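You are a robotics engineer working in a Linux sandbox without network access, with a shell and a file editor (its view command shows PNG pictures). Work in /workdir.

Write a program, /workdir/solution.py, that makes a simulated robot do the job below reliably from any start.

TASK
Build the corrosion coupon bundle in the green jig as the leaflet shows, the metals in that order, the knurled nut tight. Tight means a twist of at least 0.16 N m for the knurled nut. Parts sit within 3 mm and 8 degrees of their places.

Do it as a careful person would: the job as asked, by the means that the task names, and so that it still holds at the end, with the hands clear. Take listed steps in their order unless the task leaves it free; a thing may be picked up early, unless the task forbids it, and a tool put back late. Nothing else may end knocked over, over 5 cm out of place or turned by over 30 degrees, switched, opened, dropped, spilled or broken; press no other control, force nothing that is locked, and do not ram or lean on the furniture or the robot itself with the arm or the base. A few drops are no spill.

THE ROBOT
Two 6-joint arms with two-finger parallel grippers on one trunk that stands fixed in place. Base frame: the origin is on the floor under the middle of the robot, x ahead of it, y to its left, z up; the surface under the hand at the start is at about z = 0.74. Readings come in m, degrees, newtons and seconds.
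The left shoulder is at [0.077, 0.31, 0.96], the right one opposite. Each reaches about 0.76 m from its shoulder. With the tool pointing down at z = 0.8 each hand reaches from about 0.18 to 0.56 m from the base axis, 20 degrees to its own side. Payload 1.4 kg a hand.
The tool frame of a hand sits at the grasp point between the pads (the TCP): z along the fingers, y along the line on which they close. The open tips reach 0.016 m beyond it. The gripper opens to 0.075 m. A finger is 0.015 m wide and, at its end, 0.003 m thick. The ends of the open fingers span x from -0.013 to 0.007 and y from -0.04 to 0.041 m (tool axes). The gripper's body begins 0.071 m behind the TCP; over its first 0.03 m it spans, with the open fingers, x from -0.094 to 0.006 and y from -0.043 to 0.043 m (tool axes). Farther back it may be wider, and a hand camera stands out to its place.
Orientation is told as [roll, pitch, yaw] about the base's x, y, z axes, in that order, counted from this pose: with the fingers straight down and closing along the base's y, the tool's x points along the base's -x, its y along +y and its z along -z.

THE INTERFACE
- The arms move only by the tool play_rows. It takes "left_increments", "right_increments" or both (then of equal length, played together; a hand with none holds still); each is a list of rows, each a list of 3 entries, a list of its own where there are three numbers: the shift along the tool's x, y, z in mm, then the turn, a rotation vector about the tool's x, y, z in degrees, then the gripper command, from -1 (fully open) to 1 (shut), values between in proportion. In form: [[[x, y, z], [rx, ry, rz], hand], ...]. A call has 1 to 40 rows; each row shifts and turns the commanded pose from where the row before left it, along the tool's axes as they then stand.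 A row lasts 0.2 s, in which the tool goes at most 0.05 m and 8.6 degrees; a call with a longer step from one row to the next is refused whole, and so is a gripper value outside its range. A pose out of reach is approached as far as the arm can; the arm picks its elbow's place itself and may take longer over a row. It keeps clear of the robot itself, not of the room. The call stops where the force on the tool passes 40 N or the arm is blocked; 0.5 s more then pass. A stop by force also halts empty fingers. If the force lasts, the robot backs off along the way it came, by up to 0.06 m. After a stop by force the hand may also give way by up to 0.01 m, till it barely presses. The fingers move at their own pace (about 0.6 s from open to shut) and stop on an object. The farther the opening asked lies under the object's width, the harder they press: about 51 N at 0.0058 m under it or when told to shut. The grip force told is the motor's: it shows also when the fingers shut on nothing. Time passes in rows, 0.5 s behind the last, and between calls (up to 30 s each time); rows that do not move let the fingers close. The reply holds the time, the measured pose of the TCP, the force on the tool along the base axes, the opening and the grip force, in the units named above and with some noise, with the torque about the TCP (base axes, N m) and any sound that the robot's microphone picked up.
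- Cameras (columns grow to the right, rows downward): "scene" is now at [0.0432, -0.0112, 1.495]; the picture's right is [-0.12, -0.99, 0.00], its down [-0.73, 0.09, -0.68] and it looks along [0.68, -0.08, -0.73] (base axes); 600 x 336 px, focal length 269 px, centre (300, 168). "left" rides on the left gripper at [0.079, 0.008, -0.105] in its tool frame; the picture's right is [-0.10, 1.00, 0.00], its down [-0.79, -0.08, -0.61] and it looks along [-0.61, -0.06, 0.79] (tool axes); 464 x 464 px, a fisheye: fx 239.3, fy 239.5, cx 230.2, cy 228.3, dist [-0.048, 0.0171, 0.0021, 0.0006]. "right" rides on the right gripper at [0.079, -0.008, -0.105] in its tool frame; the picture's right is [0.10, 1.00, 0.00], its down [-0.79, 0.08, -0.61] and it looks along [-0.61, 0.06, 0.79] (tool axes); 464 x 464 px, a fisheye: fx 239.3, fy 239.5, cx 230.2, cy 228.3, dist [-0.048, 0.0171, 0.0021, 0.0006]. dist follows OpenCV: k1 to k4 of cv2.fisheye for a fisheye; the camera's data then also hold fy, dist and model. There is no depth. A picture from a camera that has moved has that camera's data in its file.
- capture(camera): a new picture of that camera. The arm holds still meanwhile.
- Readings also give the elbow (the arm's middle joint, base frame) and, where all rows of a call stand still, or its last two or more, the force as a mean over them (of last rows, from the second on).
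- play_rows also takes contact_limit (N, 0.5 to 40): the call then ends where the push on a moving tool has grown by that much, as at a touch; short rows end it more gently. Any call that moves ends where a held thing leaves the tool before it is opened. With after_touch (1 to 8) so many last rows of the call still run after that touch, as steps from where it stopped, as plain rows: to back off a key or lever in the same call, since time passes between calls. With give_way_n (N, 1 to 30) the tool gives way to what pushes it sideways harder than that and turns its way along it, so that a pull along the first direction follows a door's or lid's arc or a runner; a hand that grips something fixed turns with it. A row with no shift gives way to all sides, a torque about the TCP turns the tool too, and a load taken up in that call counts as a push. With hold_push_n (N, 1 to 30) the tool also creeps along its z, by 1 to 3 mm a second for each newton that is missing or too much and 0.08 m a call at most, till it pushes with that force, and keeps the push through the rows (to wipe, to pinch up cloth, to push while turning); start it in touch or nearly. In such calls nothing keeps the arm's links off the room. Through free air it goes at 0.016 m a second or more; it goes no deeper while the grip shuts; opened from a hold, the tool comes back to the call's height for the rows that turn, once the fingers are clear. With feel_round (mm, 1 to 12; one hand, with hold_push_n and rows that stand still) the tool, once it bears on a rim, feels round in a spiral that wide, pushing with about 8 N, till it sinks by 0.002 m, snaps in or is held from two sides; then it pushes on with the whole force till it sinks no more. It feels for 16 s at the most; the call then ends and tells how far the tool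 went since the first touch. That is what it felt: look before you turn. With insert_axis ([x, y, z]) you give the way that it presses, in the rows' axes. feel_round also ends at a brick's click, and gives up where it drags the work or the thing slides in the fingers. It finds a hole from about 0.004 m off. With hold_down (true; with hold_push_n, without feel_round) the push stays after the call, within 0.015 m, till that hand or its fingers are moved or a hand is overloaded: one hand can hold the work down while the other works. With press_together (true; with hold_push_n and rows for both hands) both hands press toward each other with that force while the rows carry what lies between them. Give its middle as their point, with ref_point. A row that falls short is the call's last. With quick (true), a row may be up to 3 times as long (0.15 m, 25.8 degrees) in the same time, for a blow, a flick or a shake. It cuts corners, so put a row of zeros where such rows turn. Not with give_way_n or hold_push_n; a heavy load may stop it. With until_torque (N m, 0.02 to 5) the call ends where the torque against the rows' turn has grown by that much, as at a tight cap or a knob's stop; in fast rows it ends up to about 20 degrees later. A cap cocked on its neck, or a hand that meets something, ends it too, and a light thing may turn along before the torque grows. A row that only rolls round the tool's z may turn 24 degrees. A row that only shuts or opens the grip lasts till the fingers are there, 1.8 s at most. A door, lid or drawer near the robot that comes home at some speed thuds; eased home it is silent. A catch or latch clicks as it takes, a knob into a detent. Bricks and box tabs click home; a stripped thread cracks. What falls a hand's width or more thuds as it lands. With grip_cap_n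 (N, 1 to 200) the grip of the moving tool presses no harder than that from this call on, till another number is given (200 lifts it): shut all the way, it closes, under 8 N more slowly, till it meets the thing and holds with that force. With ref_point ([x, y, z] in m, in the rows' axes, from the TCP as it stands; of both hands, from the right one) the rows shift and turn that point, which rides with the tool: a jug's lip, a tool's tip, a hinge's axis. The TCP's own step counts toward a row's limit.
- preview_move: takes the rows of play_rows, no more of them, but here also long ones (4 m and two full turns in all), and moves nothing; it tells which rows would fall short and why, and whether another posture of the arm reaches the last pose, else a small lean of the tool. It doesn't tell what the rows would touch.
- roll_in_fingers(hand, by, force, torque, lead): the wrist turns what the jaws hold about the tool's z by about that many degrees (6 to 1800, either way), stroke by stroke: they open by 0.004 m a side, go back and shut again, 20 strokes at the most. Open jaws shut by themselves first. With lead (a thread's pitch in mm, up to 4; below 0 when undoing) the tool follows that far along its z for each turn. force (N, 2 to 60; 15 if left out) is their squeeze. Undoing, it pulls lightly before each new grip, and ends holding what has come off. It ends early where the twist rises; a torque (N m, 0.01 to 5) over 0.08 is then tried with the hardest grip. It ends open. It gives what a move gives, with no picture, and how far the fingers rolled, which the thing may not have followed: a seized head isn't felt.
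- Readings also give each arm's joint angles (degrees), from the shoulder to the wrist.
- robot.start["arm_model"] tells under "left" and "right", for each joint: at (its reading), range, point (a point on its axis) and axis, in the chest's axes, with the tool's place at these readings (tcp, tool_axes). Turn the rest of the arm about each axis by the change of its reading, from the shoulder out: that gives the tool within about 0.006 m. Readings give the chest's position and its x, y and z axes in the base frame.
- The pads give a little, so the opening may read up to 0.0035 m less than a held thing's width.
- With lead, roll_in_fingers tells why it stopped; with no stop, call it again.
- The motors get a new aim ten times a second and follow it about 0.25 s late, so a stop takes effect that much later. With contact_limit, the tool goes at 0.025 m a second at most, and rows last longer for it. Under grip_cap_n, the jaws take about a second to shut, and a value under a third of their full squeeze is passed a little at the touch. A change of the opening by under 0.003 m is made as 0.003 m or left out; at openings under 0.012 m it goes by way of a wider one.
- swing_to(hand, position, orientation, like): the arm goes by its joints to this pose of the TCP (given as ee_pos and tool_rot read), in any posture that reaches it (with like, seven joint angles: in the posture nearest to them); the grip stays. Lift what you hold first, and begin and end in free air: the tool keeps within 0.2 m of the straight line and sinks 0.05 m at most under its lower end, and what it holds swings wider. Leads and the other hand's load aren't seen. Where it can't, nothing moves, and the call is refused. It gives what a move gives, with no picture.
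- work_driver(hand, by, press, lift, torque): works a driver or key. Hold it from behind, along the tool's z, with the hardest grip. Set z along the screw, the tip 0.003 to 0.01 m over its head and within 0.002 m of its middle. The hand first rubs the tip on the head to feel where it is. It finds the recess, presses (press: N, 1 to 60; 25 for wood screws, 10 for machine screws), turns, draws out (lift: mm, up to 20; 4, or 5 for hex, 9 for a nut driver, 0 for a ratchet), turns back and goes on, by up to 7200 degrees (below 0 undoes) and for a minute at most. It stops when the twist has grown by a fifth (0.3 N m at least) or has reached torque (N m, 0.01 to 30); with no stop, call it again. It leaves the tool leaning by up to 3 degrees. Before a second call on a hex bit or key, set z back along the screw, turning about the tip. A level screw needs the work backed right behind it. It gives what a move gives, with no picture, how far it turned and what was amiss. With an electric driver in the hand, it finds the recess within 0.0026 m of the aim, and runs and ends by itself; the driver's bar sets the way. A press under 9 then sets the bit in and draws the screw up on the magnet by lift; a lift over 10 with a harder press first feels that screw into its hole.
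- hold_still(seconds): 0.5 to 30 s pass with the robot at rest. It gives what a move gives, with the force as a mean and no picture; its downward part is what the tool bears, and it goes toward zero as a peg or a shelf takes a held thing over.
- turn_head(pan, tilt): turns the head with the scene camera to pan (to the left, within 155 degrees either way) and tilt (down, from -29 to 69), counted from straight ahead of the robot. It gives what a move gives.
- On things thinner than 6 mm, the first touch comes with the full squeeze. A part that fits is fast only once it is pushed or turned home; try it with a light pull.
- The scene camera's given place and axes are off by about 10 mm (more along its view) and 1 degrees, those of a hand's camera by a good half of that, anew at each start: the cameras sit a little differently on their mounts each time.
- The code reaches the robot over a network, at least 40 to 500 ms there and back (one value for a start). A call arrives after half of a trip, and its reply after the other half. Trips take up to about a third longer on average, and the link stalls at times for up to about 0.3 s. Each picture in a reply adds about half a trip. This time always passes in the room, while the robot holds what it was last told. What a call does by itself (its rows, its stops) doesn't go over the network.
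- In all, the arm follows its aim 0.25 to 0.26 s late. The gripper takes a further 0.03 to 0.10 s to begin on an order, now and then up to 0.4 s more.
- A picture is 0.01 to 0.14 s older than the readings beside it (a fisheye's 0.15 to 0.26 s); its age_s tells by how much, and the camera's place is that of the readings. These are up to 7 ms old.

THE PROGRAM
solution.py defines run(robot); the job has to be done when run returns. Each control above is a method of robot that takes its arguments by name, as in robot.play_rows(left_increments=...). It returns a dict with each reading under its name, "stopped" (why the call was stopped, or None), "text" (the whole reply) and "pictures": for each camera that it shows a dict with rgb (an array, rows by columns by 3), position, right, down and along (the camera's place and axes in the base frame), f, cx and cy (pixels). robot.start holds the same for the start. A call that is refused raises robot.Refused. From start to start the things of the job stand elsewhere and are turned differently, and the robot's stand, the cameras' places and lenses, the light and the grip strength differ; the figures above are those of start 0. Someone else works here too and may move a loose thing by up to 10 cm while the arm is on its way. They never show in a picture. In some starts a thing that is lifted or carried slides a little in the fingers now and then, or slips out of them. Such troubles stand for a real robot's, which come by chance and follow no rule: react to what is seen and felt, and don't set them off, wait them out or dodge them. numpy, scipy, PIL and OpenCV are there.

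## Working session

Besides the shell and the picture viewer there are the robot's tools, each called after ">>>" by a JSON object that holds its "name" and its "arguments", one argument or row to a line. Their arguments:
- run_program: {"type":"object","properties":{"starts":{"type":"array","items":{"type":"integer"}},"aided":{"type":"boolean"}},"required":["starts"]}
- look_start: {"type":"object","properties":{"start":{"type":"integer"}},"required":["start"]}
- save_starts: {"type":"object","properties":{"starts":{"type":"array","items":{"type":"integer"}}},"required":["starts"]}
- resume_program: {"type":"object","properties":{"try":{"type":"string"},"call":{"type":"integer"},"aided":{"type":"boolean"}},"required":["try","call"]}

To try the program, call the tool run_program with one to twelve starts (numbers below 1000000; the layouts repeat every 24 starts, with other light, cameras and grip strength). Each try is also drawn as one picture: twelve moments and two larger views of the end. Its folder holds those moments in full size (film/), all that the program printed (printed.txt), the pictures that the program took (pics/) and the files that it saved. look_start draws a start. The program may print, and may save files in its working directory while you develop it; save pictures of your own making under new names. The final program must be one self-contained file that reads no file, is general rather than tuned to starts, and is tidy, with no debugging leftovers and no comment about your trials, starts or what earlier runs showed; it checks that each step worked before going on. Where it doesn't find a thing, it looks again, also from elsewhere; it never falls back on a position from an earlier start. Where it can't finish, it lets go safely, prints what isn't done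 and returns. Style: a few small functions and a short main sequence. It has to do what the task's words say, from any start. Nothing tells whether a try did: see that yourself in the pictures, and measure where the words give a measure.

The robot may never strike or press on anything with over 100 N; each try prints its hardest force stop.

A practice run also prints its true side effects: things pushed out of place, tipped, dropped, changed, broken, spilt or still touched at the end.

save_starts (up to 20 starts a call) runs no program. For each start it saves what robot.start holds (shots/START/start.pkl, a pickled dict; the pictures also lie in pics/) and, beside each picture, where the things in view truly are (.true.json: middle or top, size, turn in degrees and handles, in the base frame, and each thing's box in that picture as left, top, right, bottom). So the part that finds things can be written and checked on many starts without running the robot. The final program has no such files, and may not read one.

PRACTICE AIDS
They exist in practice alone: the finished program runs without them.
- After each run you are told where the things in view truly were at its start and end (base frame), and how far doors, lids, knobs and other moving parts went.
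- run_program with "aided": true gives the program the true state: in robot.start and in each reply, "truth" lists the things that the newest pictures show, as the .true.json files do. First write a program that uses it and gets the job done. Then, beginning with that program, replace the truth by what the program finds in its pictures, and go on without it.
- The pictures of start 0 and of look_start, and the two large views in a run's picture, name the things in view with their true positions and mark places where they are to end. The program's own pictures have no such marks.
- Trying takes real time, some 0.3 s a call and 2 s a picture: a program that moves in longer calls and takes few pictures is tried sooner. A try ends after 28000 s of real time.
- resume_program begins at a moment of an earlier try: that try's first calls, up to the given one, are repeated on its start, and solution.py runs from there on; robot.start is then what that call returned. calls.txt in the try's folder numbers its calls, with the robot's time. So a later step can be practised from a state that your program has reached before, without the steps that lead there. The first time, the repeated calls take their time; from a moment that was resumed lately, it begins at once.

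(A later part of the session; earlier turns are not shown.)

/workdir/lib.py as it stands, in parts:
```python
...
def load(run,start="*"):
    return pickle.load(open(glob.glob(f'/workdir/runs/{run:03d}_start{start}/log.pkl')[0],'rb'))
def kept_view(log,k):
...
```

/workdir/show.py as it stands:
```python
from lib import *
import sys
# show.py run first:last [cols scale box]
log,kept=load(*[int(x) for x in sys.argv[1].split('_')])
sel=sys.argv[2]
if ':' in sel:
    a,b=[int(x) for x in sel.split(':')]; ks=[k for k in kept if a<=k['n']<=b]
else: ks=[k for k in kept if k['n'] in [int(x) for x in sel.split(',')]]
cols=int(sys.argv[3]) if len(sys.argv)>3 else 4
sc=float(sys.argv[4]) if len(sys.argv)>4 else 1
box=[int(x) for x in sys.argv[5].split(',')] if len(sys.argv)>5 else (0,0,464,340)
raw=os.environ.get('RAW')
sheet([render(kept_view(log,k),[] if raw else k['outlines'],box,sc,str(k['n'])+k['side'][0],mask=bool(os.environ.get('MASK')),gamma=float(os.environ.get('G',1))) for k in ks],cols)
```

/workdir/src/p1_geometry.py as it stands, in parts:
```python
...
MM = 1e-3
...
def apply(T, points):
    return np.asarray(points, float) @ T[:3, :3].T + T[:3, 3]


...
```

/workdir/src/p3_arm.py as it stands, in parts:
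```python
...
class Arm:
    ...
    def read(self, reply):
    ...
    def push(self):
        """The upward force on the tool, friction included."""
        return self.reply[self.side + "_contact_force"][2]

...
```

```bash
cd /workdir && for s in 23 19 5 10 18; do echo "=== $s"; grep -v -E "\] (locate|fit|stock) " runs/018_start$s/notes.txt | tail -22 | cut -c1-220; done
```

```text
=== 23
[7] mount 0.99 [-1.9 -4.3  0.8 -0.  -1.2  4.3]
[12] mount 0.99 [  1.2  -4.   -5.8  -0.6  -0.8 -13.3]
[30] colours [-4.6 -1.5 41.4 -1.8 14.9] [-10.5  -9.7  44.8  -3.8  64.2] [ -50.9 -126.5  -38.5    8.4  -18.4]
[30] CHECKPOINT 59
[30] PLAN tie rod [   6. -125.    3.] right 8 [6. 0. 0.]
[34] hover [-0.2 -0.7  0.7  0.4 -2.8  1.4]
[36] gripped 4.4 1.7 [   1.3 -125.    75.8] [   6. -125.    3.] 6
[37] hold 0.66 [ 9.6 -0.  87.4] true-est tie r [-0.1 -0.1 -0. ] tilt 0
[39] BROKEN OFF stopped in row 8 (right hand): the held thing left the tool; the commanded pose is now the measured one [ -0.8 -20.2 199.1] [14.4 50.8 40.2 81.1 90.  16. ]
[39] LOST tie rod 0.0 [ -0.8 -20.2 199.1]
[85] TROUBLE no tie rod was found
=== 19
[87] hold 0.72 [ 1.3  0.  15.1] true-est space [ 0.4 -0.1 -1.2] tilt 1
[89] hold 0.74 [ 1.3 -0.  15.1] true-est space [-0.4 -0.6 -0.8] tilt 1
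[89] over [-1.7 -2.4  0.8] [-12.    9.8  -9.6]
[91] hold 0.81 [ 1.3 -0.  15.1] true-est space [0.8 0.5 0.2] tilt 0
[91] over [-0.8 -0.5 -3.2] [-3.1  5.6 -2.6]
[95] entered 0 [ 2.3  0.6 -1. ] 6.9
[96] hold 0.8 [ 0.8 -0.  15.8] true-est space [-0.6 -0.2  0.2] tilt 1
[96] BLOCKED [ 3.6  1.3 -0.2]
[98] hold 0.87 [ 0.8 -0.  15.8] true-est space [-1.2 -1.  -0.5] tilt 0
[98] over [ 0.2 -0.   3.5] [-0.3  2.6 -0.8]
[101] entered 1 [-0.1  0.1 -5.5] 0.7
[102] lowered [ 1.1 -0.8 42.3] -1.8 23 2.4
[105] SEATED spacer 0.75 true-est space [-0.3 -0.   1. ] tilt 0
[105] CHECKPOINT 185
[105] FERRY copper coupon [  6. 235.  24.] left 11 [  6. -90.]
[110] hover [ 1.6  2.2 -3.9 -2.1  8.4  1.6]
[112] hover [-0.4  0.6 -1.1  1.8  2.7  6.2]
[114] gripped 49.9 2.9 [  5.9 239.8  20.1] [  6.  234.1  23.4] 6
[115] hold 0.73 [ 0.8 -0.  11.7] true-est coppe [0.2 0.9 1.1] tilt 0
[121] PLAN copper coupon [-162.5  151.4    0. ] right 11 [ 6.  -0.3  0. ]
[126] GONE copper coupon [-162.5  155.1   -0.1] 0.39622641509433965
[172] TROUBLE no copper coupon was found
=== 5
[151] hold 0.74 [ 2.8 -0.1 15.2] true-est space [ 0.  -0.3 -0.7] tilt 1
[153] hold 0.87 [ 2.8 -0.1 15.2] true-est space [-0.5 -0.   0.1] tilt 1
[153] over [-2.9  3.6  3.9] [ 9.8  5.  -0.2]
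[155] hold 0.87 [ 2.8 -0.1 15.2] true-est space [-0.1  0.4 -0.5] tilt 0
[155] over [-0.4  0.2  1.5] [5.4 6.7 0.7]
[158] entered 0 [-1.2 -0.4 -6.3] 1.3
[159] lowered [ 0.7  0.6 40.8] -3.1 34 1.3
[162] SEATED spacer 0.92 true-est space [-0.5 -0.3  1. ] tilt 0
[162] CHECKPOINT 291
[162] FERRY lead coupon [  6. 119.  24.] left 20 [ 15. -90.]
[167] hover [-1.8  1.4 -2.4  4.4  3.   5.6]
[169] hover [-0.6  0.9 -1.8  0.7  1.8 -0.7]
[171] gripped 49.6 1.3 [  7.1 124.5  22.9] [  6.2 118.9  24.7] 15
[172] hold 0.69 [ 2.1 -0.  14.2] true-est lead  [ 0.3 -0.5 -0.2] tilt 0
[180] PLAN lead coupon [-162.4  107.     0. ] right 14 [9.  0.2 0. ]
[185] hover [ 3.1 -0.3  1.2  6.1 -3.1 -1.3]
[187] hover [ 0.5  0.2  0.2  1.4 -1.  -3.1]
[189] gripped 49.6 6.9 [-167.4  109.5    1.3] [-162.4  109.9   -0.2] 9
[190] hold 0.99 [ 2.5 -0.  15.3] true-est lead  [ 2.3 -2.4 -0.8] tilt 0
[192] BROKEN OFF stopped in row 6 (right hand): the held thing left the tool; the commanded pose is now the measured one [-115.3   95.8  153.4] [39.2 40.6 68.4 64.5 94.4 44. ]
[192] LOST lead coupon 0.0 [-115.3   95.8  153.4]
[238] TROUBLE no lead coupon was found
=== 10
[246] SEATED brass coupon 0.71 true-est brass [-0.6  0.3  0.5] tilt 0
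[246] CHECKPOINT 467
[246] PLAN spacer [ 118.  -116.4   -0.1] right 28 [27. 15. 30.]
[251] hover [-2.   1.6 -5.6 -1.4  6.4 -4.7]
[253] hover [-1.6 -1.5 -0.2 -2.5  0.3 -2.1]
[255] hover [-0.  -0.6 -2.5 -3.4  3.6  1.3]
[259] gripped 12.0 7.8 [ 118.4 -116.2    0.3] [ 118.7 -115.7   -0.3] 27
[260] hold 0.72 [ 7.8 -0.  14. ] true-est space [ 0.6  0.2 -1.1] tilt 0
[263] hold 0.64 [ 7.8 -0.  13.9] true-est space [ 1.4  0.  -1.3] tilt 1
[265] hold 0.69 [ 7.8 -0.  13.9] true-est space [ 1.  -0.  -0.8] tilt 1
[265] over [-0.8 -0.3 -0.2] [-1.4  2.4 -7.9]
[268] entered 0 [ 0.2 -1.  -6.1] 1.7
[269] lowered [ 0.1 -0.6 58.3] -0.3 56 2.4
[272] SEATED spacer 0.75 true-est space [-0.3 -0.8  0.9] tilt 0
[272] CHECKPOINT 525
[272] PLAN iron coupon [  6. 177.  24.] left 30 [ 21. -90.   0.]
[277] hover [ 0.8 -0.9  0.2  0.7 -2.9 -2.4]
[279] gripped 49.6 3.8 [  5.7 180.3  21.5] [  6.  176.1  23.8] 21
[280] hold 0.89 [ 1.6  0.  14. ] true-est iron  [0.2 1.  0.7] tilt 0
[282] BROKEN OFF stopped in row 6 (left hand): the held thing left the tool; the commanded pose is now the measured one [  8.3 160.8 153.9] [ 17.3  41.9  65.1  61.4  76.3 -61.3]
[282] LOST iron coupon 0.0 [  8.3 160.8 153.9]
[327] TROUBLE no iron coupon was found
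=== 18
[374] hold 0.7 [ 2.3 -0.1 15.5] true-est space [ 0.8 -0.7 -1. ] tilt 1
[374] over [ 1.1 -1.7  1. ] [-4.4  8.2 -5.4]
[376] hold 0.7 [ 2.3 -0.1 15.5] true-est space [ 0.7  0.1 -1.1] tilt 0
[376] over [ 0.1 -0.4  1.1] [ 0.4  6.1 -1.1]
[377] entered 0 [-0.   0.3  0.5] 8.8
[378] hold 0.69 [ 1.7 -0.1 16.4] true-est space [-0.1  0.2  0.1] tilt 0
[378] BLOCKED [ 1.   0.5 -0.1]
[380] hold 0.77 [ 1.8 -0.1 16.4] true-est space [ 0.1  0.  -0.3] tilt 0
[380] over [-1.2 -1.4  0.3] [-1.6 11.6 -2.7]
[382] hold 0.77 [ 1.8 -0.1 16.4] true-est space [-0.7 -0.6  0.2] tilt 0
[382] over [-0.4 -0.7  2.8] [ 2.2  4.6 -3. ]
[386] entered 1 [ 1.   0.2 -5.7] 1.7
[387] lowered [ 0.4  0.5 58.1] -0.1 56 2.7
[390] SEATED spacer 0.75 true-est space [-0.9 -0.3  1. ] tilt 0
[390] CHECKPOINT 908
[390] FERRY iron coupon [  6. 177.  24.] left 11 [  6. -90.]
[395] hover [-1.2 -1.2 -5.2  2.4 -1.2 -0.8]
[397] gripped 49.6 0.8 [  7.5 181.   21.4] [  6.  176.4  23.9] 6
[398] hold 0.71 [ 3.   0.  12.4] true-est iron  [0.2 0.5 0.6] tilt 0
[405] PLAN iron coupon [-158.8  114.5    0. ] right 17 [12. -0.  0.]
[408] GONE iron coupon [-158.8  114.5    0. ] 0.30701754385964913
[454] TROUBLE no iron coupon was found
```

```bash
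cd /workdir && grep -E "LOST|GONE|BROKEN|BLOCKED|FERRY|TROUBLE" runs/018_start*/notes.txt | cut -c1-250
```

```text
runs/018_start0/notes.txt:[182] BLOCKED [ 3.5  2.3 -0. ]
runs/018_start0/notes.txt:[261] BLOCKED [ 4.3 -1.6 -0.6]
runs/018_start0/notes.txt:[275] FERRY spacer [171.1 209.2  -0.1] left 36 [ 36. -15.]
runs/018_start0/notes.txt:[333] BLOCKED [ 5.5 -1.2 -0.7]
runs/018_start0/notes.txt:[338] BROKEN OFF stopped in row 6 (left hand): the force on the tool changed by as much as was asked; the commanded pose now lies on the row's line, as far along as the tool got [ -4.9   0.1 104.6] [ 41.9  58.2  49.5  48.3 1
runs/018_start0/notes.txt:[341] FERRY spacer [126.5  -7.9  -0. ] right 37 [36. 30.]
runs/018_start0/notes.txt:[376] BLOCKED [ 3.3  1.3 -0.1]
runs/018_start0/notes.txt:[384] BLOCKED [ 4.3  2.1 -0.5]
runs/018_start0/notes.txt:[415] BLOCKED [ 1.7  0.9 -0.3]
runs/018_start0/notes.txt:[452] TROUBLE dev stop
runs/018_start1/notes.txt:[69] BLOCKED [ 1.7  0.4 -0.5]
runs/018_start1/notes.txt:[105] BLOCKED [4.4 3.5 0.1]
runs/018_start1/notes.txt:[165] BLOCKED [ 1.4  1.7 -0. ]
runs/018_start1/notes.txt:[249] BLOCKED [ 0.9 -0.8 -0.9]
runs/018_start1/notes.txt:[278] BLOCKED [ 2.6 -1.8 -0.2]
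runs/018_start1/notes.txt:[365] BLOCKED [ 3.6 -1.9 -0.7]
runs/018_start1/notes.txt:[377] FERRY spacer [127.5   7.7   0.1] left 39 [ 39. -30.]
runs/018_start1/notes.txt:[440] BLOCKED [ 1.   0.4 -0.5]
runs/018_start1/notes.txt:[467] BLOCKED [ 3.1  2.2 -0.1]
runs/018_start1/notes.txt:[481] TROUBLE dev stop
runs/018_start10/notes.txt:[69] BLOCKED [ 1.2  0.8 -0.4]
runs/018_start10/notes.txt:[149] BLOCKED [ 3.4 -2.3 -0.2]
runs/018_start10/notes.txt:[175] BLOCKED [ 1.8 -0.6 -0.6]
runs/018_start10/notes.txt:[208] BLOCKED [ 3.3  3.  -0.1]
runs/018_start10/notes.txt:[282] BROKEN OFF stopped in row 6 (left hand): the held thing left the tool; the commanded pose is now the measured one [  8.3 160.8 153.9] [ 17.3  41.9  65.1  61.4  76.3 -61.3]
runs/018_start10/notes.txt:[282] LOST iron coupon 0.0 [  8.3 160.8 153.9]
runs/018_start10/notes.txt:[327] TROUBLE no iron coupon was found
runs/018_start13/notes.txt:[96] FERRY copper coupon [  6. 235.  24.] left 12 [  6. -90.]
runs/018_start13/notes.txt:[153] BLOCKED [6.1 3.4 0.8]
runs/018_start13/notes.txt:[215] FERRY brass coupon [  6. 351.  24.] left 13 [  6. -90.]
runs/018_start13/notes.txt:[281] BLOCKED [ 3.9 -3.2 -0.1]
runs/018_start13/notes.txt:[313] BLOCKED [ 3.   1.5 -0.9]
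runs/018_start13/notes.txt:[319] BLOCKED [ 4.4  1.8 -0.7]
runs/018_start13/notes.txt:[326] BLOCKED [ 5.9  1.9 -0.7]
runs/018_start13/notes.txt:[336] BLOCKED [ 4.7  2.4 -0.7]
runs/018_start13/notes.txt:[343] BLOCKED [ 6.9  2.5 -0.7]
runs/018_start13/notes.txt:[349] BLOCKED [ 5.2  1.8 -0.6]
runs/018_start13/notes.txt:[373] BROKEN OFF stopped in row 1 (left hand): the force on the tool passed its limit at 40 N (the readings are from after the stop); the commanded pose is now the measured one [-88.4 365.5  17.8] [  7.4  25.6 137.2 -15.9  
runs/018_start13/notes.txt:[388] BLOCKED [ 7.5 -7.3  0.2]
runs/018_start13/notes.txt:[399] FERRY aluminium coupon [  6. 293.  24.] left 12 [  6. -90.]
runs/018_start13/notes.txt:[456] GONE spacer [  6.3 -73.6   0. ] 0.2
runs/018_start13/notes.txt:[472] GONE spacer [  6.5 -73.7   0. ] 0.35
runs/018_start13/notes.txt:[488] GONE spacer [  6.4 -73.8   0.1] 0.3333333333333333
runs/018_start13/notes.txt:[504] GONE spacer [  6.4 -73.8   0. ] 0.23333333333333334
runs/018_start13/notes.txt:[520] GONE spacer [  6.4 -73.8   0.1] 0.2833333333333333
runs/018_start13/notes.txt:[536] GONE spacer [  6.4 -73.7   0. ] 0.2833333333333333
runs/018_start13/notes.txt:[552] GONE spacer [  6.4 -73.7   0.1] 0.3
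runs/018_start13/notes.txt:[568] GONE spacer [  6.4 -73.9   0. ] 0.15
runs/018_start13/notes.txt:[570] TROUBLE the spacer could not be brought to the jig
runs/018_start16/notes.txt:[101] BLOCKED [5.9 4.  0.2]
runs/018_start16/notes.txt:[233] BLOCKED [ 3.2 -1.3 -0.5]
runs/018_start16/notes.txt:[298] BLOCKED [ 5.7 -2.8 -0.4]
runs/018_start16/notes.txt:[304] BLOCKED [ 6.6 -3.3 -0.4]
runs/018_start16/notes.txt:[414] FERRY knurled nut [ 215.8 -224.8   -0. ] right 48 [48.  0.]
runs/018_start16/notes.txt:[457] TROUBLE dev stop
runs/018_start18/notes.txt:[96] BLOCKED [ 2.7  0.3 -0.2]
runs/018_start18/notes.txt:[108] FERRY copper coupon [  6. 235.  24.] left 11 [  6. -90.]
runs/018_start18/notes.txt:[155] GONE spacer [-48.7  59.6   0.6] 0.36666666666666664
runs/018_start18/notes.txt:[161] GONE spacer [-48.9  59.7   0.1] 0.4067796610169492
runs/018_start18/notes.txt:[167] GONE spacer [-48.7  59.6  -0. ] 0.4406779661016949
runs/018_start18/notes.txt:[173] GONE spacer [-48.9  59.7   0.1] 0.36666666666666664
runs/018_start18/notes.txt:[179] GONE spacer [-49.3  59.9  -0.5] 0.4
runs/018_start18/notes.txt:[185] GONE spacer [-49.   60.   -0.3] 0.43333333333333335
runs/018_start18/notes.txt:[193] GONE spacer [-48.8  59.6   0. ] 0.43333333333333335
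runs/018_start18/notes.txt:[221] FERRY lead coupon [  6. 119.  24.] left 23 [ 18. -90.]
runs/018_start18/notes.txt:[266] GONE spacer [ 149.8 -228.6   -0.4] 0.4
runs/018_start18/notes.txt:[289] FERRY brass coupon [  6. 351.  24.] left 13 [  6. -90.]
runs/018_start18/notes.txt:[328] BLOCKED [ 3.5  1.3 -0.3]
runs/018_start18/notes.txt:[338] FERRY spacer [122.7  98.5   0. ] left 59 [ 42. -15.]
runs/018_start18/notes.txt:[378] BLOCKED [ 1.   0.5 -0.1]
runs/018_start18/notes.txt:[390] FERRY iron coupon [  6. 177.  24.] left 11 [  6. -90.]
runs/018_start18/notes.txt:[408] GONE iron coupon [-158.8  114.5    0. ] 0.30701754385964913
runs/018_start18/notes.txt:[454] TROUBLE no iron coupon was found
runs/018_start19/notes.txt:[71] BROKEN OFF stopped in row 4 (right hand): the force on the tool changed by as much as was asked; the commanded pose now lies on the row's line, as far along as the tool got [ -2.1  -0.3 102.6] [17.2 57.5 50.2 69.2 91.1
runs/018_start19/notes.txt:[96] BLOCKED [ 3.6  1.3 -0.2]
runs/018_start19/notes.txt:[105] FERRY copper coupon [  6. 235.  24.] left 11 [  6. -90.]
runs/018_start19/notes.txt:[126] GONE copper coupon [-162.5  155.1   -0.1] 0.39622641509433965
runs/018_start19/notes.txt:[172] TROUBLE no copper coupon was found
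runs/018_start2/notes.txt:[149] BLOCKED [ 7.6 -5.2  0.2]
runs/018_start2/notes.txt:[230] BLOCKED [ 5.5 -2.  -0.8]
runs/018_start2/notes.txt:[404] TROUBLE dev stop
runs/018_start23/notes.txt:[39] BROKEN OFF stopped in row 8 (right hand): the held thing left the tool; the commanded pose is now the measured one [ -0.8 -20.2 199.1] [14.4 50.8 40.2 81.1 90.  16. ]
runs/018_start23/notes.txt:[39] LOST tie rod 0.0 [ -0.8 -20.2 199.1]
runs/018_start23/notes.txt:[85] TROUBLE no tie rod was found
runs/018_start4/notes.txt:[97] BLOCKED [ 3.3 -1.4 -0.1]
runs/018_start4/notes.txt:[128] BLOCKED [ 2.1 -1.4 -0.4]
runs/018_start4/notes.txt:[156] BLOCKED [ 3.5 -2.7 -0.2]
runs/018_start4/notes.txt:[227] BLOCKED [ 0.6 -0.2 -0.5]
runs/018_start4/notes.txt:[231] BLOCKED [ 1.4 -0.5 -0.5]
runs/018_start4/notes.txt:[240] BLOCKED [ 0.8 -0.1 -0.6]
runs/018_start4/notes.txt:[324] BLOCKED [6.5 4.7 0.2]
runs/018_start4/notes.txt:[357] FERRY spacer [145.4 -99.2  -0. ] right 43 [42. 15.]
runs/018_start4/notes.txt:[438] TROUBLE dev stop
runs/018_start5/notes.txt:[97] FERRY copper coupon [  6. 235.  24.] left 12 [  6. -90.]
runs/018_start5/notes.txt:[162] FERRY lead coupon [  6. 119.  24.] left 20 [ 15. -90.]
runs/018_start5/notes.txt:[192] BROKEN OFF stopped in row 6 (right hand): the held thing left the tool; the commanded pose is now the measured one [-115.3   95.8  153.4] [39.2 40.6 68.4 64.5 94.4 44. ]
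runs/018_start5/notes.txt:[192] LOST lead coupon 0.0 [-115.3   95.8  153.4]
runs/018_start5/notes.txt:[238] TROUBLE no lead coupon was found
runs/018_start7/notes.txt:[287] BLOCKED [ 3.1 -2.8 -0.1]
runs/018_start7/notes.txt:[324] BROKEN OFF stopped in row 3 (left hand): the force on the tool changed by as much as was asked; the commanded pose now lies on the row's line, as far along as the tool got [ -6.1  -1.6 104.9] [ 42.4  57.6  50.5  47.1 1
runs/018_start7/notes.txt:[397] TROUBLE dev stop
```

```bash
cd /workdir && grep -v -E "\] (locate|stock) " runs/018_start13/notes.txt | awk -F'[][]' '$2>=296 && $2<=396' | cut -c1-200
```

```text
[297] fit iron coupon 0.79 [ 0.7  0.  -0.3 -0.1  0.4 -2.8]
[299] fit iron coupon 0.71 [ 1.2  0.2 -0.2 -0.2 -0.1 -0.6]
[299] hover [ 1.8  0.1 -1.4  0.2 -4.7 -1.8]
[301] gripped 49.8 -0.5 [  6.3 173.2  17.9] [  5.8 178.9  23.5] 33
[302] fit iron coupon 0.71 [ 4.1  0.   0.1  0.8 -7.2 -1. ]
[302] hold 0.71 [-5.5  0.  14.8] true-est iron  [-0.3 -5.   0.9] tilt 0
[305] fit iron coupon 0.86 [ 0.   0.   0.  -1.8 -0.4 -0.4]
[305] hold 0.86 [-5.5  0.  14.8] true-est iron  [-5.4  0.2  1.5] tilt 1
[305] fit rod tip 1.0 [ 0.5  0.   0.   3.8 -0.1  0. ]
[307] fit iron coupon 0.92 [-0.   0.   0.  -0.1 -0.1 -3.1]
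[307] hold 0.92 [-5.5  0.1 14.8] true-est iron  [-5.3  0.4  1.3] tilt 0
[307] over [-1.1  0.5  0.2] [ 0.9  0.7 -2.2]
[309] fit iron coupon 0.89 [ 0.   0.   0.  -1.2 -1.2 -1.2]
[309] hold 0.89 [-5.5  0.1 14.8] true-est iron  [-5.3 -0.1  1.8] tilt 0
[309] over [0.8 0.  2.7] [-3.4 -0.3 -3.1]
[312] entered 0 [ 4.   0.8 -1.8] 4.1
[313] fit iron coupon 0.92 [-1.   0.  -0.  -0.1 -0.  -0.8]
[313] hold 0.92 [-4.9  0.1 13.9] true-est iron  [-4.5  0.5  1.4] tilt 1
[313] BLOCKED [ 3.   1.5 -0.9]
[315] fit iron coupon 0.91 [-0.1  0.  -0.  -1.   0.3 -0. ]
[315] hold 0.91 [-4.8  0.1 13.9] true-est iron  [-4.5  0.2  0.9] tilt 0
[315] over [-0.9 -0.2  2.6] [-4.7 -0.3 -2.4]
[318] entered 1 [ 5.   0.8 -1.2] 5.1
[319] fit iron coupon 0.87 [-0.4  0.  -0.   0.8  2.1 -2.5]
[319] hold 0.87 [-4.6  0.1 13.5] true-est iron  [-3.8  0.2  1.2] tilt 1
[319] BLOCKED [ 4.4  1.8 -0.7]
[321] fit iron coupon 0.85 [-0.1  0.  -0.  -0.9  2.7 -0.6]
[321] hold 0.85 [-4.5  0.2 13.4] true-est iron  [-4.  -0.6  0.8] tilt 0
[321] over [ 0.5 -0.4  3.7] [-4.4  1.2 -3.3]
[325] entered 2 [ 6.1  2.2 -1.4] 5.3
[326] fit iron coupon 0.86 [-0.4  0.  -0.   0.5 -0.3 -0.7]
[326] hold 0.86 [-4.3  0.2 13.1] true-est iron  [-3.3  0.   1.2] tilt 2
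[326] BLOCKED [ 5.9  1.9 -0.7]
[328] fit iron coupon 0.91 [-0.1  0.  -0.  -1.2  2.4  0.8]
[328] hold 0.91 [-4.2  0.2 13. ] true-est iron  [-3.2  0.   0.5] tilt 1
[328] fit rod tip 1.0 [ 0.8 -0.1  0.   3.7 -0.2  0. ]
[330] fit iron coupon 0.9 [-0.   0.  -0.  -0.1 -1.1 -2.6]
[330] hold 0.9 [-4.2  0.2 13. ] true-est iron  [-2.8 -0.4  1.1] tilt 0
[330] over [-2.   0.5  0.4] [-5.1 -1.2  1.1]
[332] fit iron coupon 0.92 [ 0.   0.   0.  -0.7  1.2 -0.6]
[332] hold 0.92 [-4.2  0.2 13. ] true-est iron  [-2.9 -0.6  0.5] tilt 0
[332] over [0.1 0.7 3. ] [ 3.2  3.8 -4.1]
[335] entered 3 [ 4.5  2.7 -0.9] 4.2
[336] fit iron coupon 0.89 [-0.2  0.   0.   0.3 -0.2 -1. ]
[336] hold 0.89 [-4.1  0.2 12.8] true-est iron  [-2.4 -0.3  1.2] tilt 2
[336] BLOCKED [ 4.7  2.4 -0.7]
[338] fit iron coupon 0.9 [-0.   0.  -0.   0.3 -0.4  0.6]
[338] hold 0.9 [-4.1  0.2 12.8] true-est iron  [-2.5 -0.7  1.1] tilt 0
[338] over [-0.3  0.8  3.4] [ 2.4  0.6 -1. ]
[342] entered 4 [ 7.4  2.1 -1. ] 6.4
[343] fit iron coupon 0.89 [-0.3 -0.  -0.   0.6  2.6  0.6]
[343] hold 0.89 [-3.9  0.2 12.6] true-est iron  [-2.7 -0.4  0.2] tilt 2
[343] BLOCKED [ 6.9  2.5 -0.7]
[345] fit iron coupon 0.87 [-0.   0.  -0.  -0.4 -0.5  0.9]
[345] hold 0.87 [-3.9  0.2 12.6] true-est iron  [-2.4 -0.8  0.3] tilt 0
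[345] over [-0.4 -0.2  3.2] [-0.4  1.  -0.7]
[348] entered 5 [ 5.   2.  -0.7] 4.7
[349] fit iron coupon 0.9 [ 0.1  0.   0.  -0.1 -1.4  0.9]
[349] hold 0.9 [-4.   0.2 12.6] true-est iron  [-2.  -0.7  1.1] tilt 2
[349] BLOCKED [ 5.2  1.8 -0.6]
[351] fit iron coupon 0.91 [-0.1  0.  -0.  -0.3 -0.1 -0.8]
[351] hold 0.91 [-3.9  0.2 12.6] true-est iron  [-2.7 -0.2  0.7] tilt 0
[351] fit rod tip 1.0 [ 0.6 -0.1  0.   6.   0.2  0. ]
[353] fit iron coupon 0.87 [ 0.  -0.  -0.   0.9  1.2 -1.6]
[353] hold 0.87 [-3.9  0.2 12.6] true-est iron  [-2.1  0.1  0.9] tilt 0
[353] over [-2.6  1.1  0.6] [-1.9  2.8  0.4]
[355] fit iron coupon 0.91 [ 0.  -0.   0.   0.2 -2.8  0.8]
[355] hold 0.91 [-4.   0.2 12.6] true-est iron  [-2.8 -0.   0.4] tilt 0
[355] over [0.2 1.1 3.1] [ 2.1 -0.3  1.7]
[360] entered 6 [ 3.1  0.4 -8. ] 0.1
[361] lowered [ 2.8  0.5 66.9] -0.9 64 2.3
[364] fit iron coupon 0.83 [ 0.8 -0.5  0.1 -0.7  4.9 19. ]
[364] SEATED iron coupon 0.83 true-est iron  [-0.8  0.5  0.4] tilt 0
[364] CHECKPOINT 637
[364] PLAN spacer [-83.6 368.1   0. ] left 34 [ 33.   0. -45.]
[367] fit spacer 0.83 [-0.2  0.2  0.3  0.  -0.  -0. ]
[367] fit spacer 0.8 [-1.  -0.7  0.9  0.  -0.  -0. ]
[367] fit spacer 0.82 [-0.9  0.1  0.8  0.  -0.  -0. ]
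[369] fit spacer 0.62 [ 0.5  0.  -0.3  0.  -0.  -0. ]
[369] hover [-2.5  2.5 -3.8 -0.3  3.4  5.2]
[371] fit spacer 0.8 [-0.7 -0.   0.3 -0.  -0.1  0. ]
[371] hover [ 0.1  0.5 -0.1  5.3  2.2 -2. ]
[373] BROKEN OFF stopped in row 1 (left hand): the force on the tool passed its limit at 40 N (the readings are from after the stop); the commanded pose is now the measured one [-88.4 365.5  17.8] [  
[373] gripped 12.2 3.8 [-85.9 365.5   2. ] [-84.9 367.3   1.1] 33
[374] fit spacer 0.57 [-0.3 -0.   0.   0.1  2.3 -0. ]
[374] hold 0.57 [ 5.8 -0.  15.1] true-est space [ 2.2  0.5 -1.9] tilt 0
[377] fit spacer 0.47 [-0.3  0.  -0.  -0.8  2.4 -0. ]
[377] hold 0.47 [ 6.   0.  14.9] true-est space [ 0.2 -0.  -1.5] tilt 0
[377] fit rod tip 0.67 [-0.  -0.7  0.   0.  -0.1 -0. ]
[379] fit spacer 0.4 [-0.2 -0.   0.   0.6  5.   0. ]
[379] hold 0.4 [ 6.2  0.  14.8] true-est space [ 2.1 -0.8 -1.4] tilt 0
[379] over [0.8 1.8 1.4] [7.  4.1 4.5]
[381] fit spacer 0.47 [ 0.1  0.   0.  -2.5  2.8 -0. ]
[381] hold 0.47 [ 6.   0.  14.9] true-est space [ 0.2  0.  -2. ] tilt 1
[381] over [-1.3  1.  -1. ] [ 6.1 15.6  2.6]
[383] fit spacer 0.46 [-0.3 -0.  -0.   0.2  6.2 -0. ]
[383] hold 0.46 [ 6.3  0.  14.7] true-est space [ 0.6 -0.7 -1.4] tilt 0
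[383] over [-1.6  1.7 -0.6] [ 6.6 11.1 -0.8]
[387] entered 0 [ 5.8 -5.4  0.4] 5.0
[388] fit spacer 0.53 [ 2.2  0.   0.  -0.4  7.6  0. ]
[388] hold 0.53 [ 5.2  0.  16.9] true-est space [-0.4  0.2 -0.2] tilt 2
[388] BLOCKED [ 7.5 -7.3  0.2]
[390] fit spacer 0.56 [ 0.   0.  -0.  -0.4  5.8  0. ]
[390] hold 0.56 [ 5.2  0.  16.9] true-est space [-0.3  0.8 -0.5] tilt 1
[390] over [-0.7  1.2  0.5] [12.5  9.2 -4.8]
[392] fit spacer 0.69 [-0.1  0.  -0.  -1.3  4.7  0. ]
[392] hold 0.69 [ 5.2  0.1 16.8] true-est space [-0.5  1.1  0.2] tilt 2
[392] over [ 0.5 -0.   2.8] [2.1 4.2 0.5]
[395] entered 1 [-0.7  0.9 -6.5] 0.4
[396] lowered [-0.   0.4 75.4] -6.3 67 1.6
```

View /workdir/runs/018_start10/film.png

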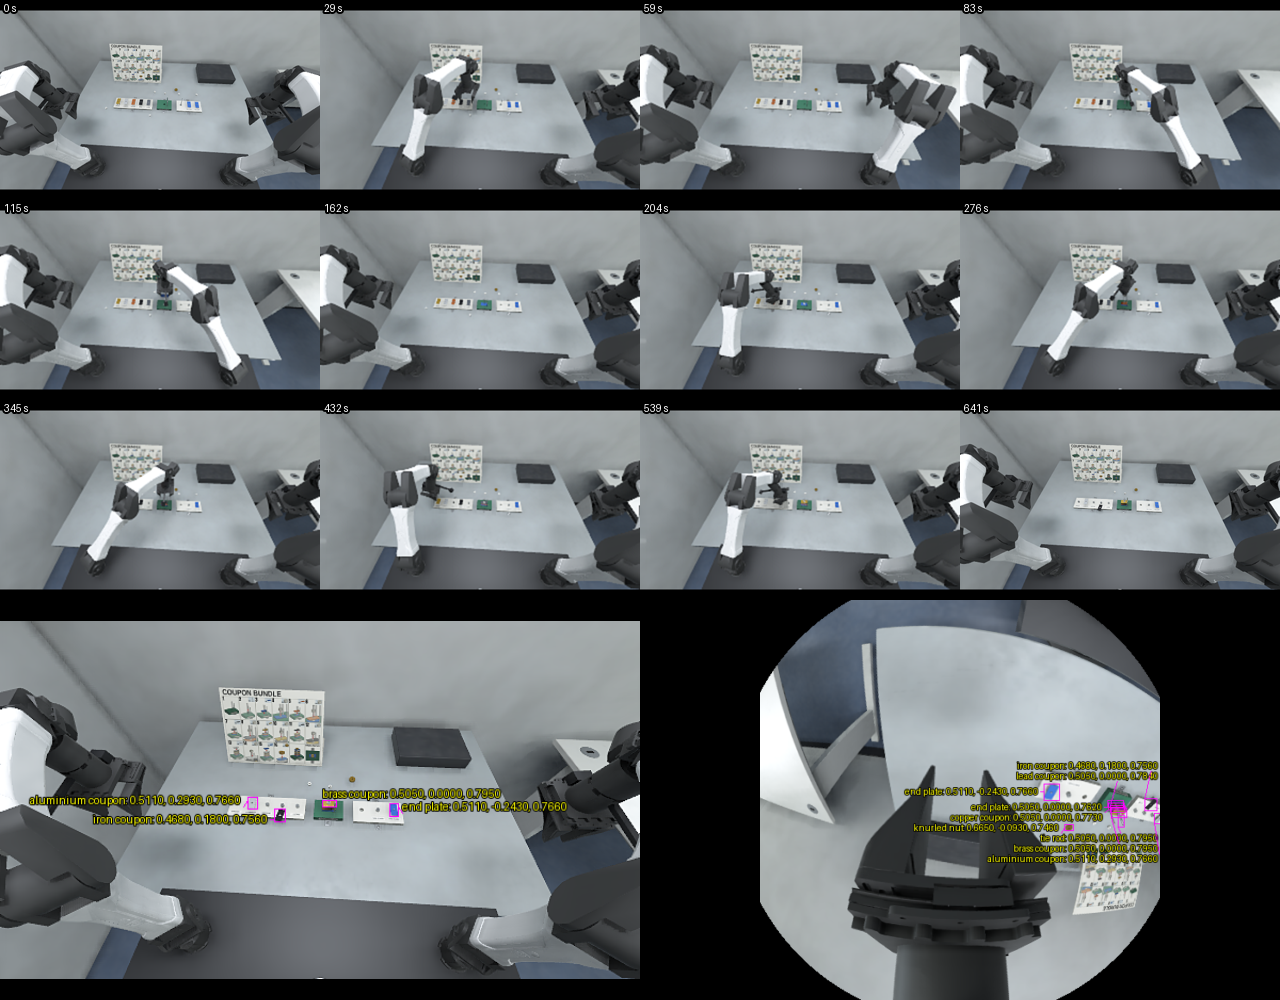

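```bash
cd /workdir && G=0.6 python show.py 18_13 297,299,302,305,307,377,379,392 4 2 150,130,310,290
```

```text
(no output)
```

View /workdir/v/a.png

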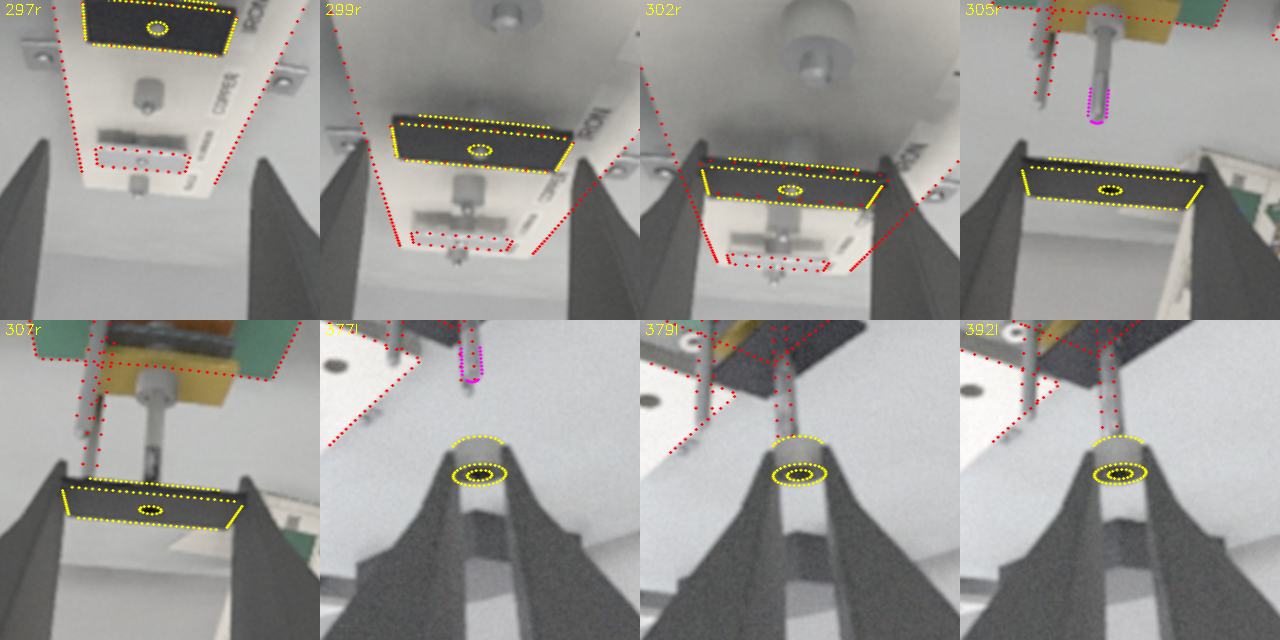

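```bash
cd /workdir && cat > st1.py <<'EOF'
from lib import *
import re,sys
def vec(s): return np.array([float(x) for x in s.split()])
rows=[]
for d in sorted(glob.glob(f'runs/{int(sys.argv[1]):03d}_start*')):
    L=open(d+'/notes.txt').read().splitlines()
    log,kept=pickle.load(open(d+'/log.pkl','rb'))
    frame=kept[-1]['frame']
    for i,l in enumerate(L):
        n=int(l[1:l.index(']')]) if l.startswith('[') else -1
        if ' PLAN ' in l:
            m=re.search(r'PLAN (.*?) \[.*?\] (\w+) \d+ \[(.*?)\]',l); name,side,ang=m[1],m[2],vec(m[3])
        if ' hold ' in l and 'true-est' in l:
            err=vec(re.findall(r'\[(.*?)\]',l)[-1])
        if ' over ' in l: over=vec(re.findall(r'\[(.*?)\]',l)[1]); n0=n; e0=err
        if ' entered ' in l:
            att=int(l.split()[2]); end=vec(re.findall(r'\[(.*?)\]',l)[1])
            p=[apply(frame,log[k][2][side+'_ee_pos'])/MM for k in range(n0,n+1)]
            f=[log[k][2][side+'_contact_force'][2] for k in range(n0,n+1)]
            ok=end[2]<-4
            print(d[-7:].replace('tart',''),n,name[:6],side[0],int(ang[0]),att,'OK ' if ok else 'BLK','err',e0,'over',over,'|',' '.join('%s%.0f'%(q-p[0],x) for q,x in zip(p[1:],f[1:])))
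EOF
python st1.py 18 > /tmp/st1.txt; wc -l /tmp/st1.txt; grep BLK /tmp/st1.txt | cut -c1-190 | head -48
```

```text
0 /tmp/st1.txtTraceback (most recent call last):
  File "/workdir/st1.py", line 18, in <module>
    p=[apply(frame,log[k][2][side+'_ee_pos'])/MM for k in range(n0,n+1)]
                   ~~~~~~~~~^^^^^^^^^^^^^^^^
KeyError: 'right_ee_pos'
```

```bash
cd /workdir && sed -i "s/for k in range(n0,n+1)\]/for k in range(n0-1,n+1) if k!=n0]/" st1.py && python st1.py 18 > /tmp/st1.txt; wc -l /tmp/st1.txt; grep BLK /tmp/st1.txt | cut -c1-190 | head -48
```

```text
173 /tmp/st1.txt
_s0 181 spacer r 18 0 BLK err [ 1.3  0.6 -1.3] over [-1.2 -1.3 -1.7] | [3.  2.2 2.6]-1 [2.3 2.3 1.9]2 [3.2 2.8 1.4]4
_s0 260 iron c l 30 0 BLK err [-1.7 -0.2  0.8] over [ 0.4 -0.9 -0.3] | [ 0.6  0.3 -0.8]5 [ 2.  -0.2 -0.9]4 [ 3.  -0.7 -1.5]7
_s0 332 alumin l 30 0 BLK err [-2.2 -0.3  0.7] over [0.3 0.2 1.8] | [ 2.6 -1.1 -2.8]4 [ 4.5 -1.7 -3. ]5
_s0 375 spacer r 18 0 BLK err [ 1.3  0.3 -0.9] over [-0.1 -0.9  0.9] | [ 2.2  1.4 -0.6]8
_s0 383 spacer r 18 1 BLK err [ 0.6 -0.9 -0.1] over [-0.4 -0.6  0.1] | [ 0.7  0.6 -0.3]2 [ 1.6  1.1 -0.8]3 [ 3.9  2.2 -1.4]9
_s0 414 end pl r 18 0 BLK err [-0.4  0.1  0.2] over [ 0.5 -0.4  0.3] | [-0.1  0.7 -0.2]5 [ 0.3  1.2 -0.5]7
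_s1 68 end pl r 18 0 BLK err [-0.6 -0.4  0.4] over [-0.7 -0.8  0.1] | [ 0.6  0.7 -0.6]4 [ 1.9  1.1 -1.1]6
_s1 104 spacer r 18 0 BLK err [ 0.4 -0.2 -1.5] over [-1.7 -0.4  1.5] | [ 1.5 -0.2 -0.3]-0 [ 2.4  0.3 -0.6]1 [ 4.5  2.4 -1.1]6
_s1 164 spacer r 18 0 BLK err [ 1.5  0.1 -1.1] over [-0.3  0.9  1.1] | [ 0.7 -0.  -0.3]7
_s1 248 brass  l 21 0 BLK err [-1.9 -0.8  0.8] over [0.7 0.4 4.7] | [ 0.6 -1.3 -6.1]5
_s1 277 spacer l 21 0 BLK err [ 0.6  0.2 -0.8] over [-0.5  0.   0.8] | [ 2.3 -1.  -0.7]7
_s1 364 alumin l 21 0 BLK err [-1.7 -0.6  0.8] over [ 0.7  0.2 -0.3] | [ 0.1 -0.4 -0.5]5 [ 0.8 -0.9 -1.1]5 [ 2.6 -2.  -1.5]8
_s1 439 end pl r 18 0 BLK err [-0.2 -0.3 -0.2] over [-0.   1.   2.7] | [ 0.7 -0.8 -3.1]4
_s1 466 knurle r 18 0 BLK err [ 1.3  0.1 -0.4] over [-0.4 -0.6  0.9] | [ 0.2  0.7 -0.5]4 [ 2.   2.2 -1. ]9
s10 68 end pl r 21 0 BLK err [-0.7 -0.5  0.5] over [-0.3  0.3  0. ] | [ 1.2  0.2 -0.3]6
s10 148 spacer l 18 0 BLK err [ 0.7 -0.5 -1. ] over [-1.2  1.3 -1. ] | [ 2.1 -1.7  3.1]-1 [ 2.2 -1.9  2.8]-1 [ 3.2 -3.   0.9]7
s10 174 lead c l 18 0 BLK err [-0.9  0.1  0.8] over [ 0.5  0.8 -0.3] | [ 0.5 -0.5 -0.4]2 [ 1.1 -1.5 -0.6]5
s10 207 spacer r 21 0 BLK err [ 0.  -0.6 -2.3] over [-3.  -0.8  2.3] | [ 4.2  2.  -1.5]4 [ 5.4  3.  -2. ]6
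s13 152 spacer r 18 0 BLK err [ 2.7  1.1 -3.4] over [0.4 0.7 3.4] | [ 3.6  0.8 -0.9]10
s13 280 spacer l 33 0 BLK err [ 0.5  0.  -1. ] over [-0.5  1.   1. ] | [ 0.1 -0.9 -0.8]1 [ 1.3 -2.7 -1.2]4 [ 2.4 -3.5 -1.6]5
s13 312 iron c r 33 0 BLK err [-5.3 -0.1  1.8] over [0.8 0.  2.7] | [-1.6 -0.2 -4.3]2 [ 0.8  1.1 -4.4]3 [ 2.6  1.1 -4.6]4
s13 318 iron c r 33 1 BLK err [-4.5  0.2  0.9] over [-0.9 -0.2  2.6] | [ 1.4  0.8 -3.7]3 [ 3.5  1.5 -3.8]3 [ 5.5  1.2 -4. ]5
s13 325 iron c r 33 2 BLK err [-4.  -0.6  0.8] over [ 0.5 -0.4  3.7] | [ 0.2  0.5 -4.6]3 [ 1.7  1.3 -5. ]4 [ 4.2  2.2 -5.1]5 [ 5.   2.6 -5.5]5
s13 335 iron c r 33 3 BLK err [-2.9 -0.6  0.5] over [0.1 0.7 3. ] | [-0.8  0.2 -3.7]2 [ 1.5  1.1 -4.1]3 [ 3.8  1.9 -4.4]4
s13 342 iron c r 33 4 BLK err [-2.5 -0.7  1.1] over [-0.3  0.8  3.4] | [-0.7 -0.6 -3.8]1 [ 2.8  0.4 -4.1]3 [ 4.9  1.3 -4.5]5 [ 6.9  1.3 -5. ]6
s13 348 iron c r 33 5 BLK err [-2.4 -0.8  0.3] over [-0.4 -0.2  3.2] | [ 2.   1.1 -3.7]2 [ 3.6  1.1 -3.9]4 [ 4.8  2.1 -4.4]5
s13 387 spacer l 33 0 BLK err [ 0.6 -0.7 -1.4] over [-1.6  1.7 -0.6] | [ 3.3 -3.2  2.7]-1 [ 3.3 -3.2  0.8]2 [ 5.2 -4.2  0.7]3 [ 6.8 -6.7  0.8]5
s16 100 spacer r 21 0 BLK err [ 1.  -0.3 -1.2] over [-1.1 -0.7  1.2] | [ 1.4  0.4 -0.8]0 [ 3.1  2.4 -1. ]3 [ 5.   3.3 -1.5]5
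s16 232 brass  l 21 0 BLK err [-1.7 -0.5  0.1] over [-0.5 -0.6  2.4] | [ 2.9 -0.3 -3.1]6
s16 297 iron c l 21 0 BLK err [-0.1 -0.6  0.4] over [-2.2  1.4  0.1] | [ 3.3 -2.1  2.5]-1 [ 5.  -3.   0.3]-2 [ 4.5 -2.7 -1.4]3 [ 6.7 -4.  -1.5]6
s16 303 iron c l 21 1 BLK err [-1.3 -0.2  0.3] over [-0.   0.   6.2] | [-0.1 -1.7 -5.4]2 [ 0.8 -1.6 -6.8]1 [ 5.1 -3.1 -7.5]8
s18 95 spacer r 12 0 BLK err [ 1.2 -0.7 -1. ] over [-1.4 -1.5  1. ] | [ 0.8  0.2 -0.6]1 [ 2.   1.1 -0.8]3 [ 3.3  1.5 -1.4]8
s18 327 brass  r 12 0 BLK err [ 0.4 -0.1 -0.4] over [-0.8 -1.   0.9] | [ 0.5  0.9 -0.7]3 [ 1.2  1.2 -1. ]4 [ 3.3  2.4 -1.7]8
s18 377 spacer r 12 0 BLK err [ 0.7  0.1 -1.1] over [ 0.1 -0.4  1.1] | [-0.2  0.6 -0.7]9
s19 95 spacer r 6 0 BLK err [0.8 0.5 0.2] over [-0.8 -0.5 -3.2] | [4.1 1.5 3.8]-0 [4.1 1.3 3.7]-0 [3.2 0.8 2.6]4 [3.  0.9 2.2]7
_s2 148 spacer l 21 0 BLK err [ 1.5 -0.8 -1.4] over [-1.5  0.8 -0.6] | [ 2.3 -1.4  2.2]-0 [ 2.4 -1.3  1.2]-0 [ 3.5 -2.2  0.9]3 [ 6.9 -4.4  0.6]7
_s2 229 brass  l 21 0 BLK err [-1.5 -0.2  0.8] over [-0.5  0.2  0.7] | [ 1.9 -0.6 -1.7]3 [ 2.3 -1.  -2.1]3 [ 3.9 -1.3 -2.4]4 [ 5.6 -1.8 -2.8]8
_s4 96 spacer l 12 0 BLK err [ 0.2 -0.3 -1. ] over [-0.6  0.1  1. ] | [ 0.9 -0.4 -0.4]2 [ 2.2 -0.7 -0.6]4 [ 2.8 -0.8 -1.2]6
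_s4 127 copper l 12 0 BLK err [-1.7 -0.2 -0.6] over [-0.7  0.6  3. ] | [ 1.5 -1.5 -1.5]-1 [ 1.  -1.8 -3.5]0 [ 2.4 -1.8 -3.9]6
_s4 155 spacer l 12 0 BLK err [ 0.9  0.5 -1. ] over [0.2 0.9 1. ] | [-0.3 -1.4 -0.5]5 [ 1.  -1.9 -1.2]6 [ 2.1 -2.9 -1.8]9
_s4 226 brass  l 12 0 BLK err [-0.7 -0.   0.2] over [ 0.5 -0.2  2.3] | [-0.6 -0.2 -2.7]2 [-0.3 -0.  -3.2]5
_s4 230 brass  l 12 1 BLK err [-1.3 -0.5  0.4] over [0.1 0.3 5.1] | [ 1.1 -0.3 -5.7]4
_s4 239 brass  l 12 2 BLK err [-1.1 -0.3  0.1] over [-0.2  0.1  3.4] | [ 0.3  0.3 -4.1]4 [ 0.9  0.  -4.3]6
_s4 323 spacer r 27 0 BLK err [ 1.8  0.2 -1.1] over [-1.8 -1.5 -0.9] | [3.1 2.6 3.7]-0 [1.7 1.7 1. ]2 [3.4 3.  0.7]4 [6.  4.7 0.4]6
_s7 286 spacer l 27 0 BLK err [ 0.7 -1.6 -1.5] over [-0.7  0.7  1.5] | [ 1.6 -0.7 -0.8]5 [ 2.1 -1.1 -1.1]6 [ 1.9 -1.6 -1.6]5 [ 2.3 -2.5 -2.1]8
```

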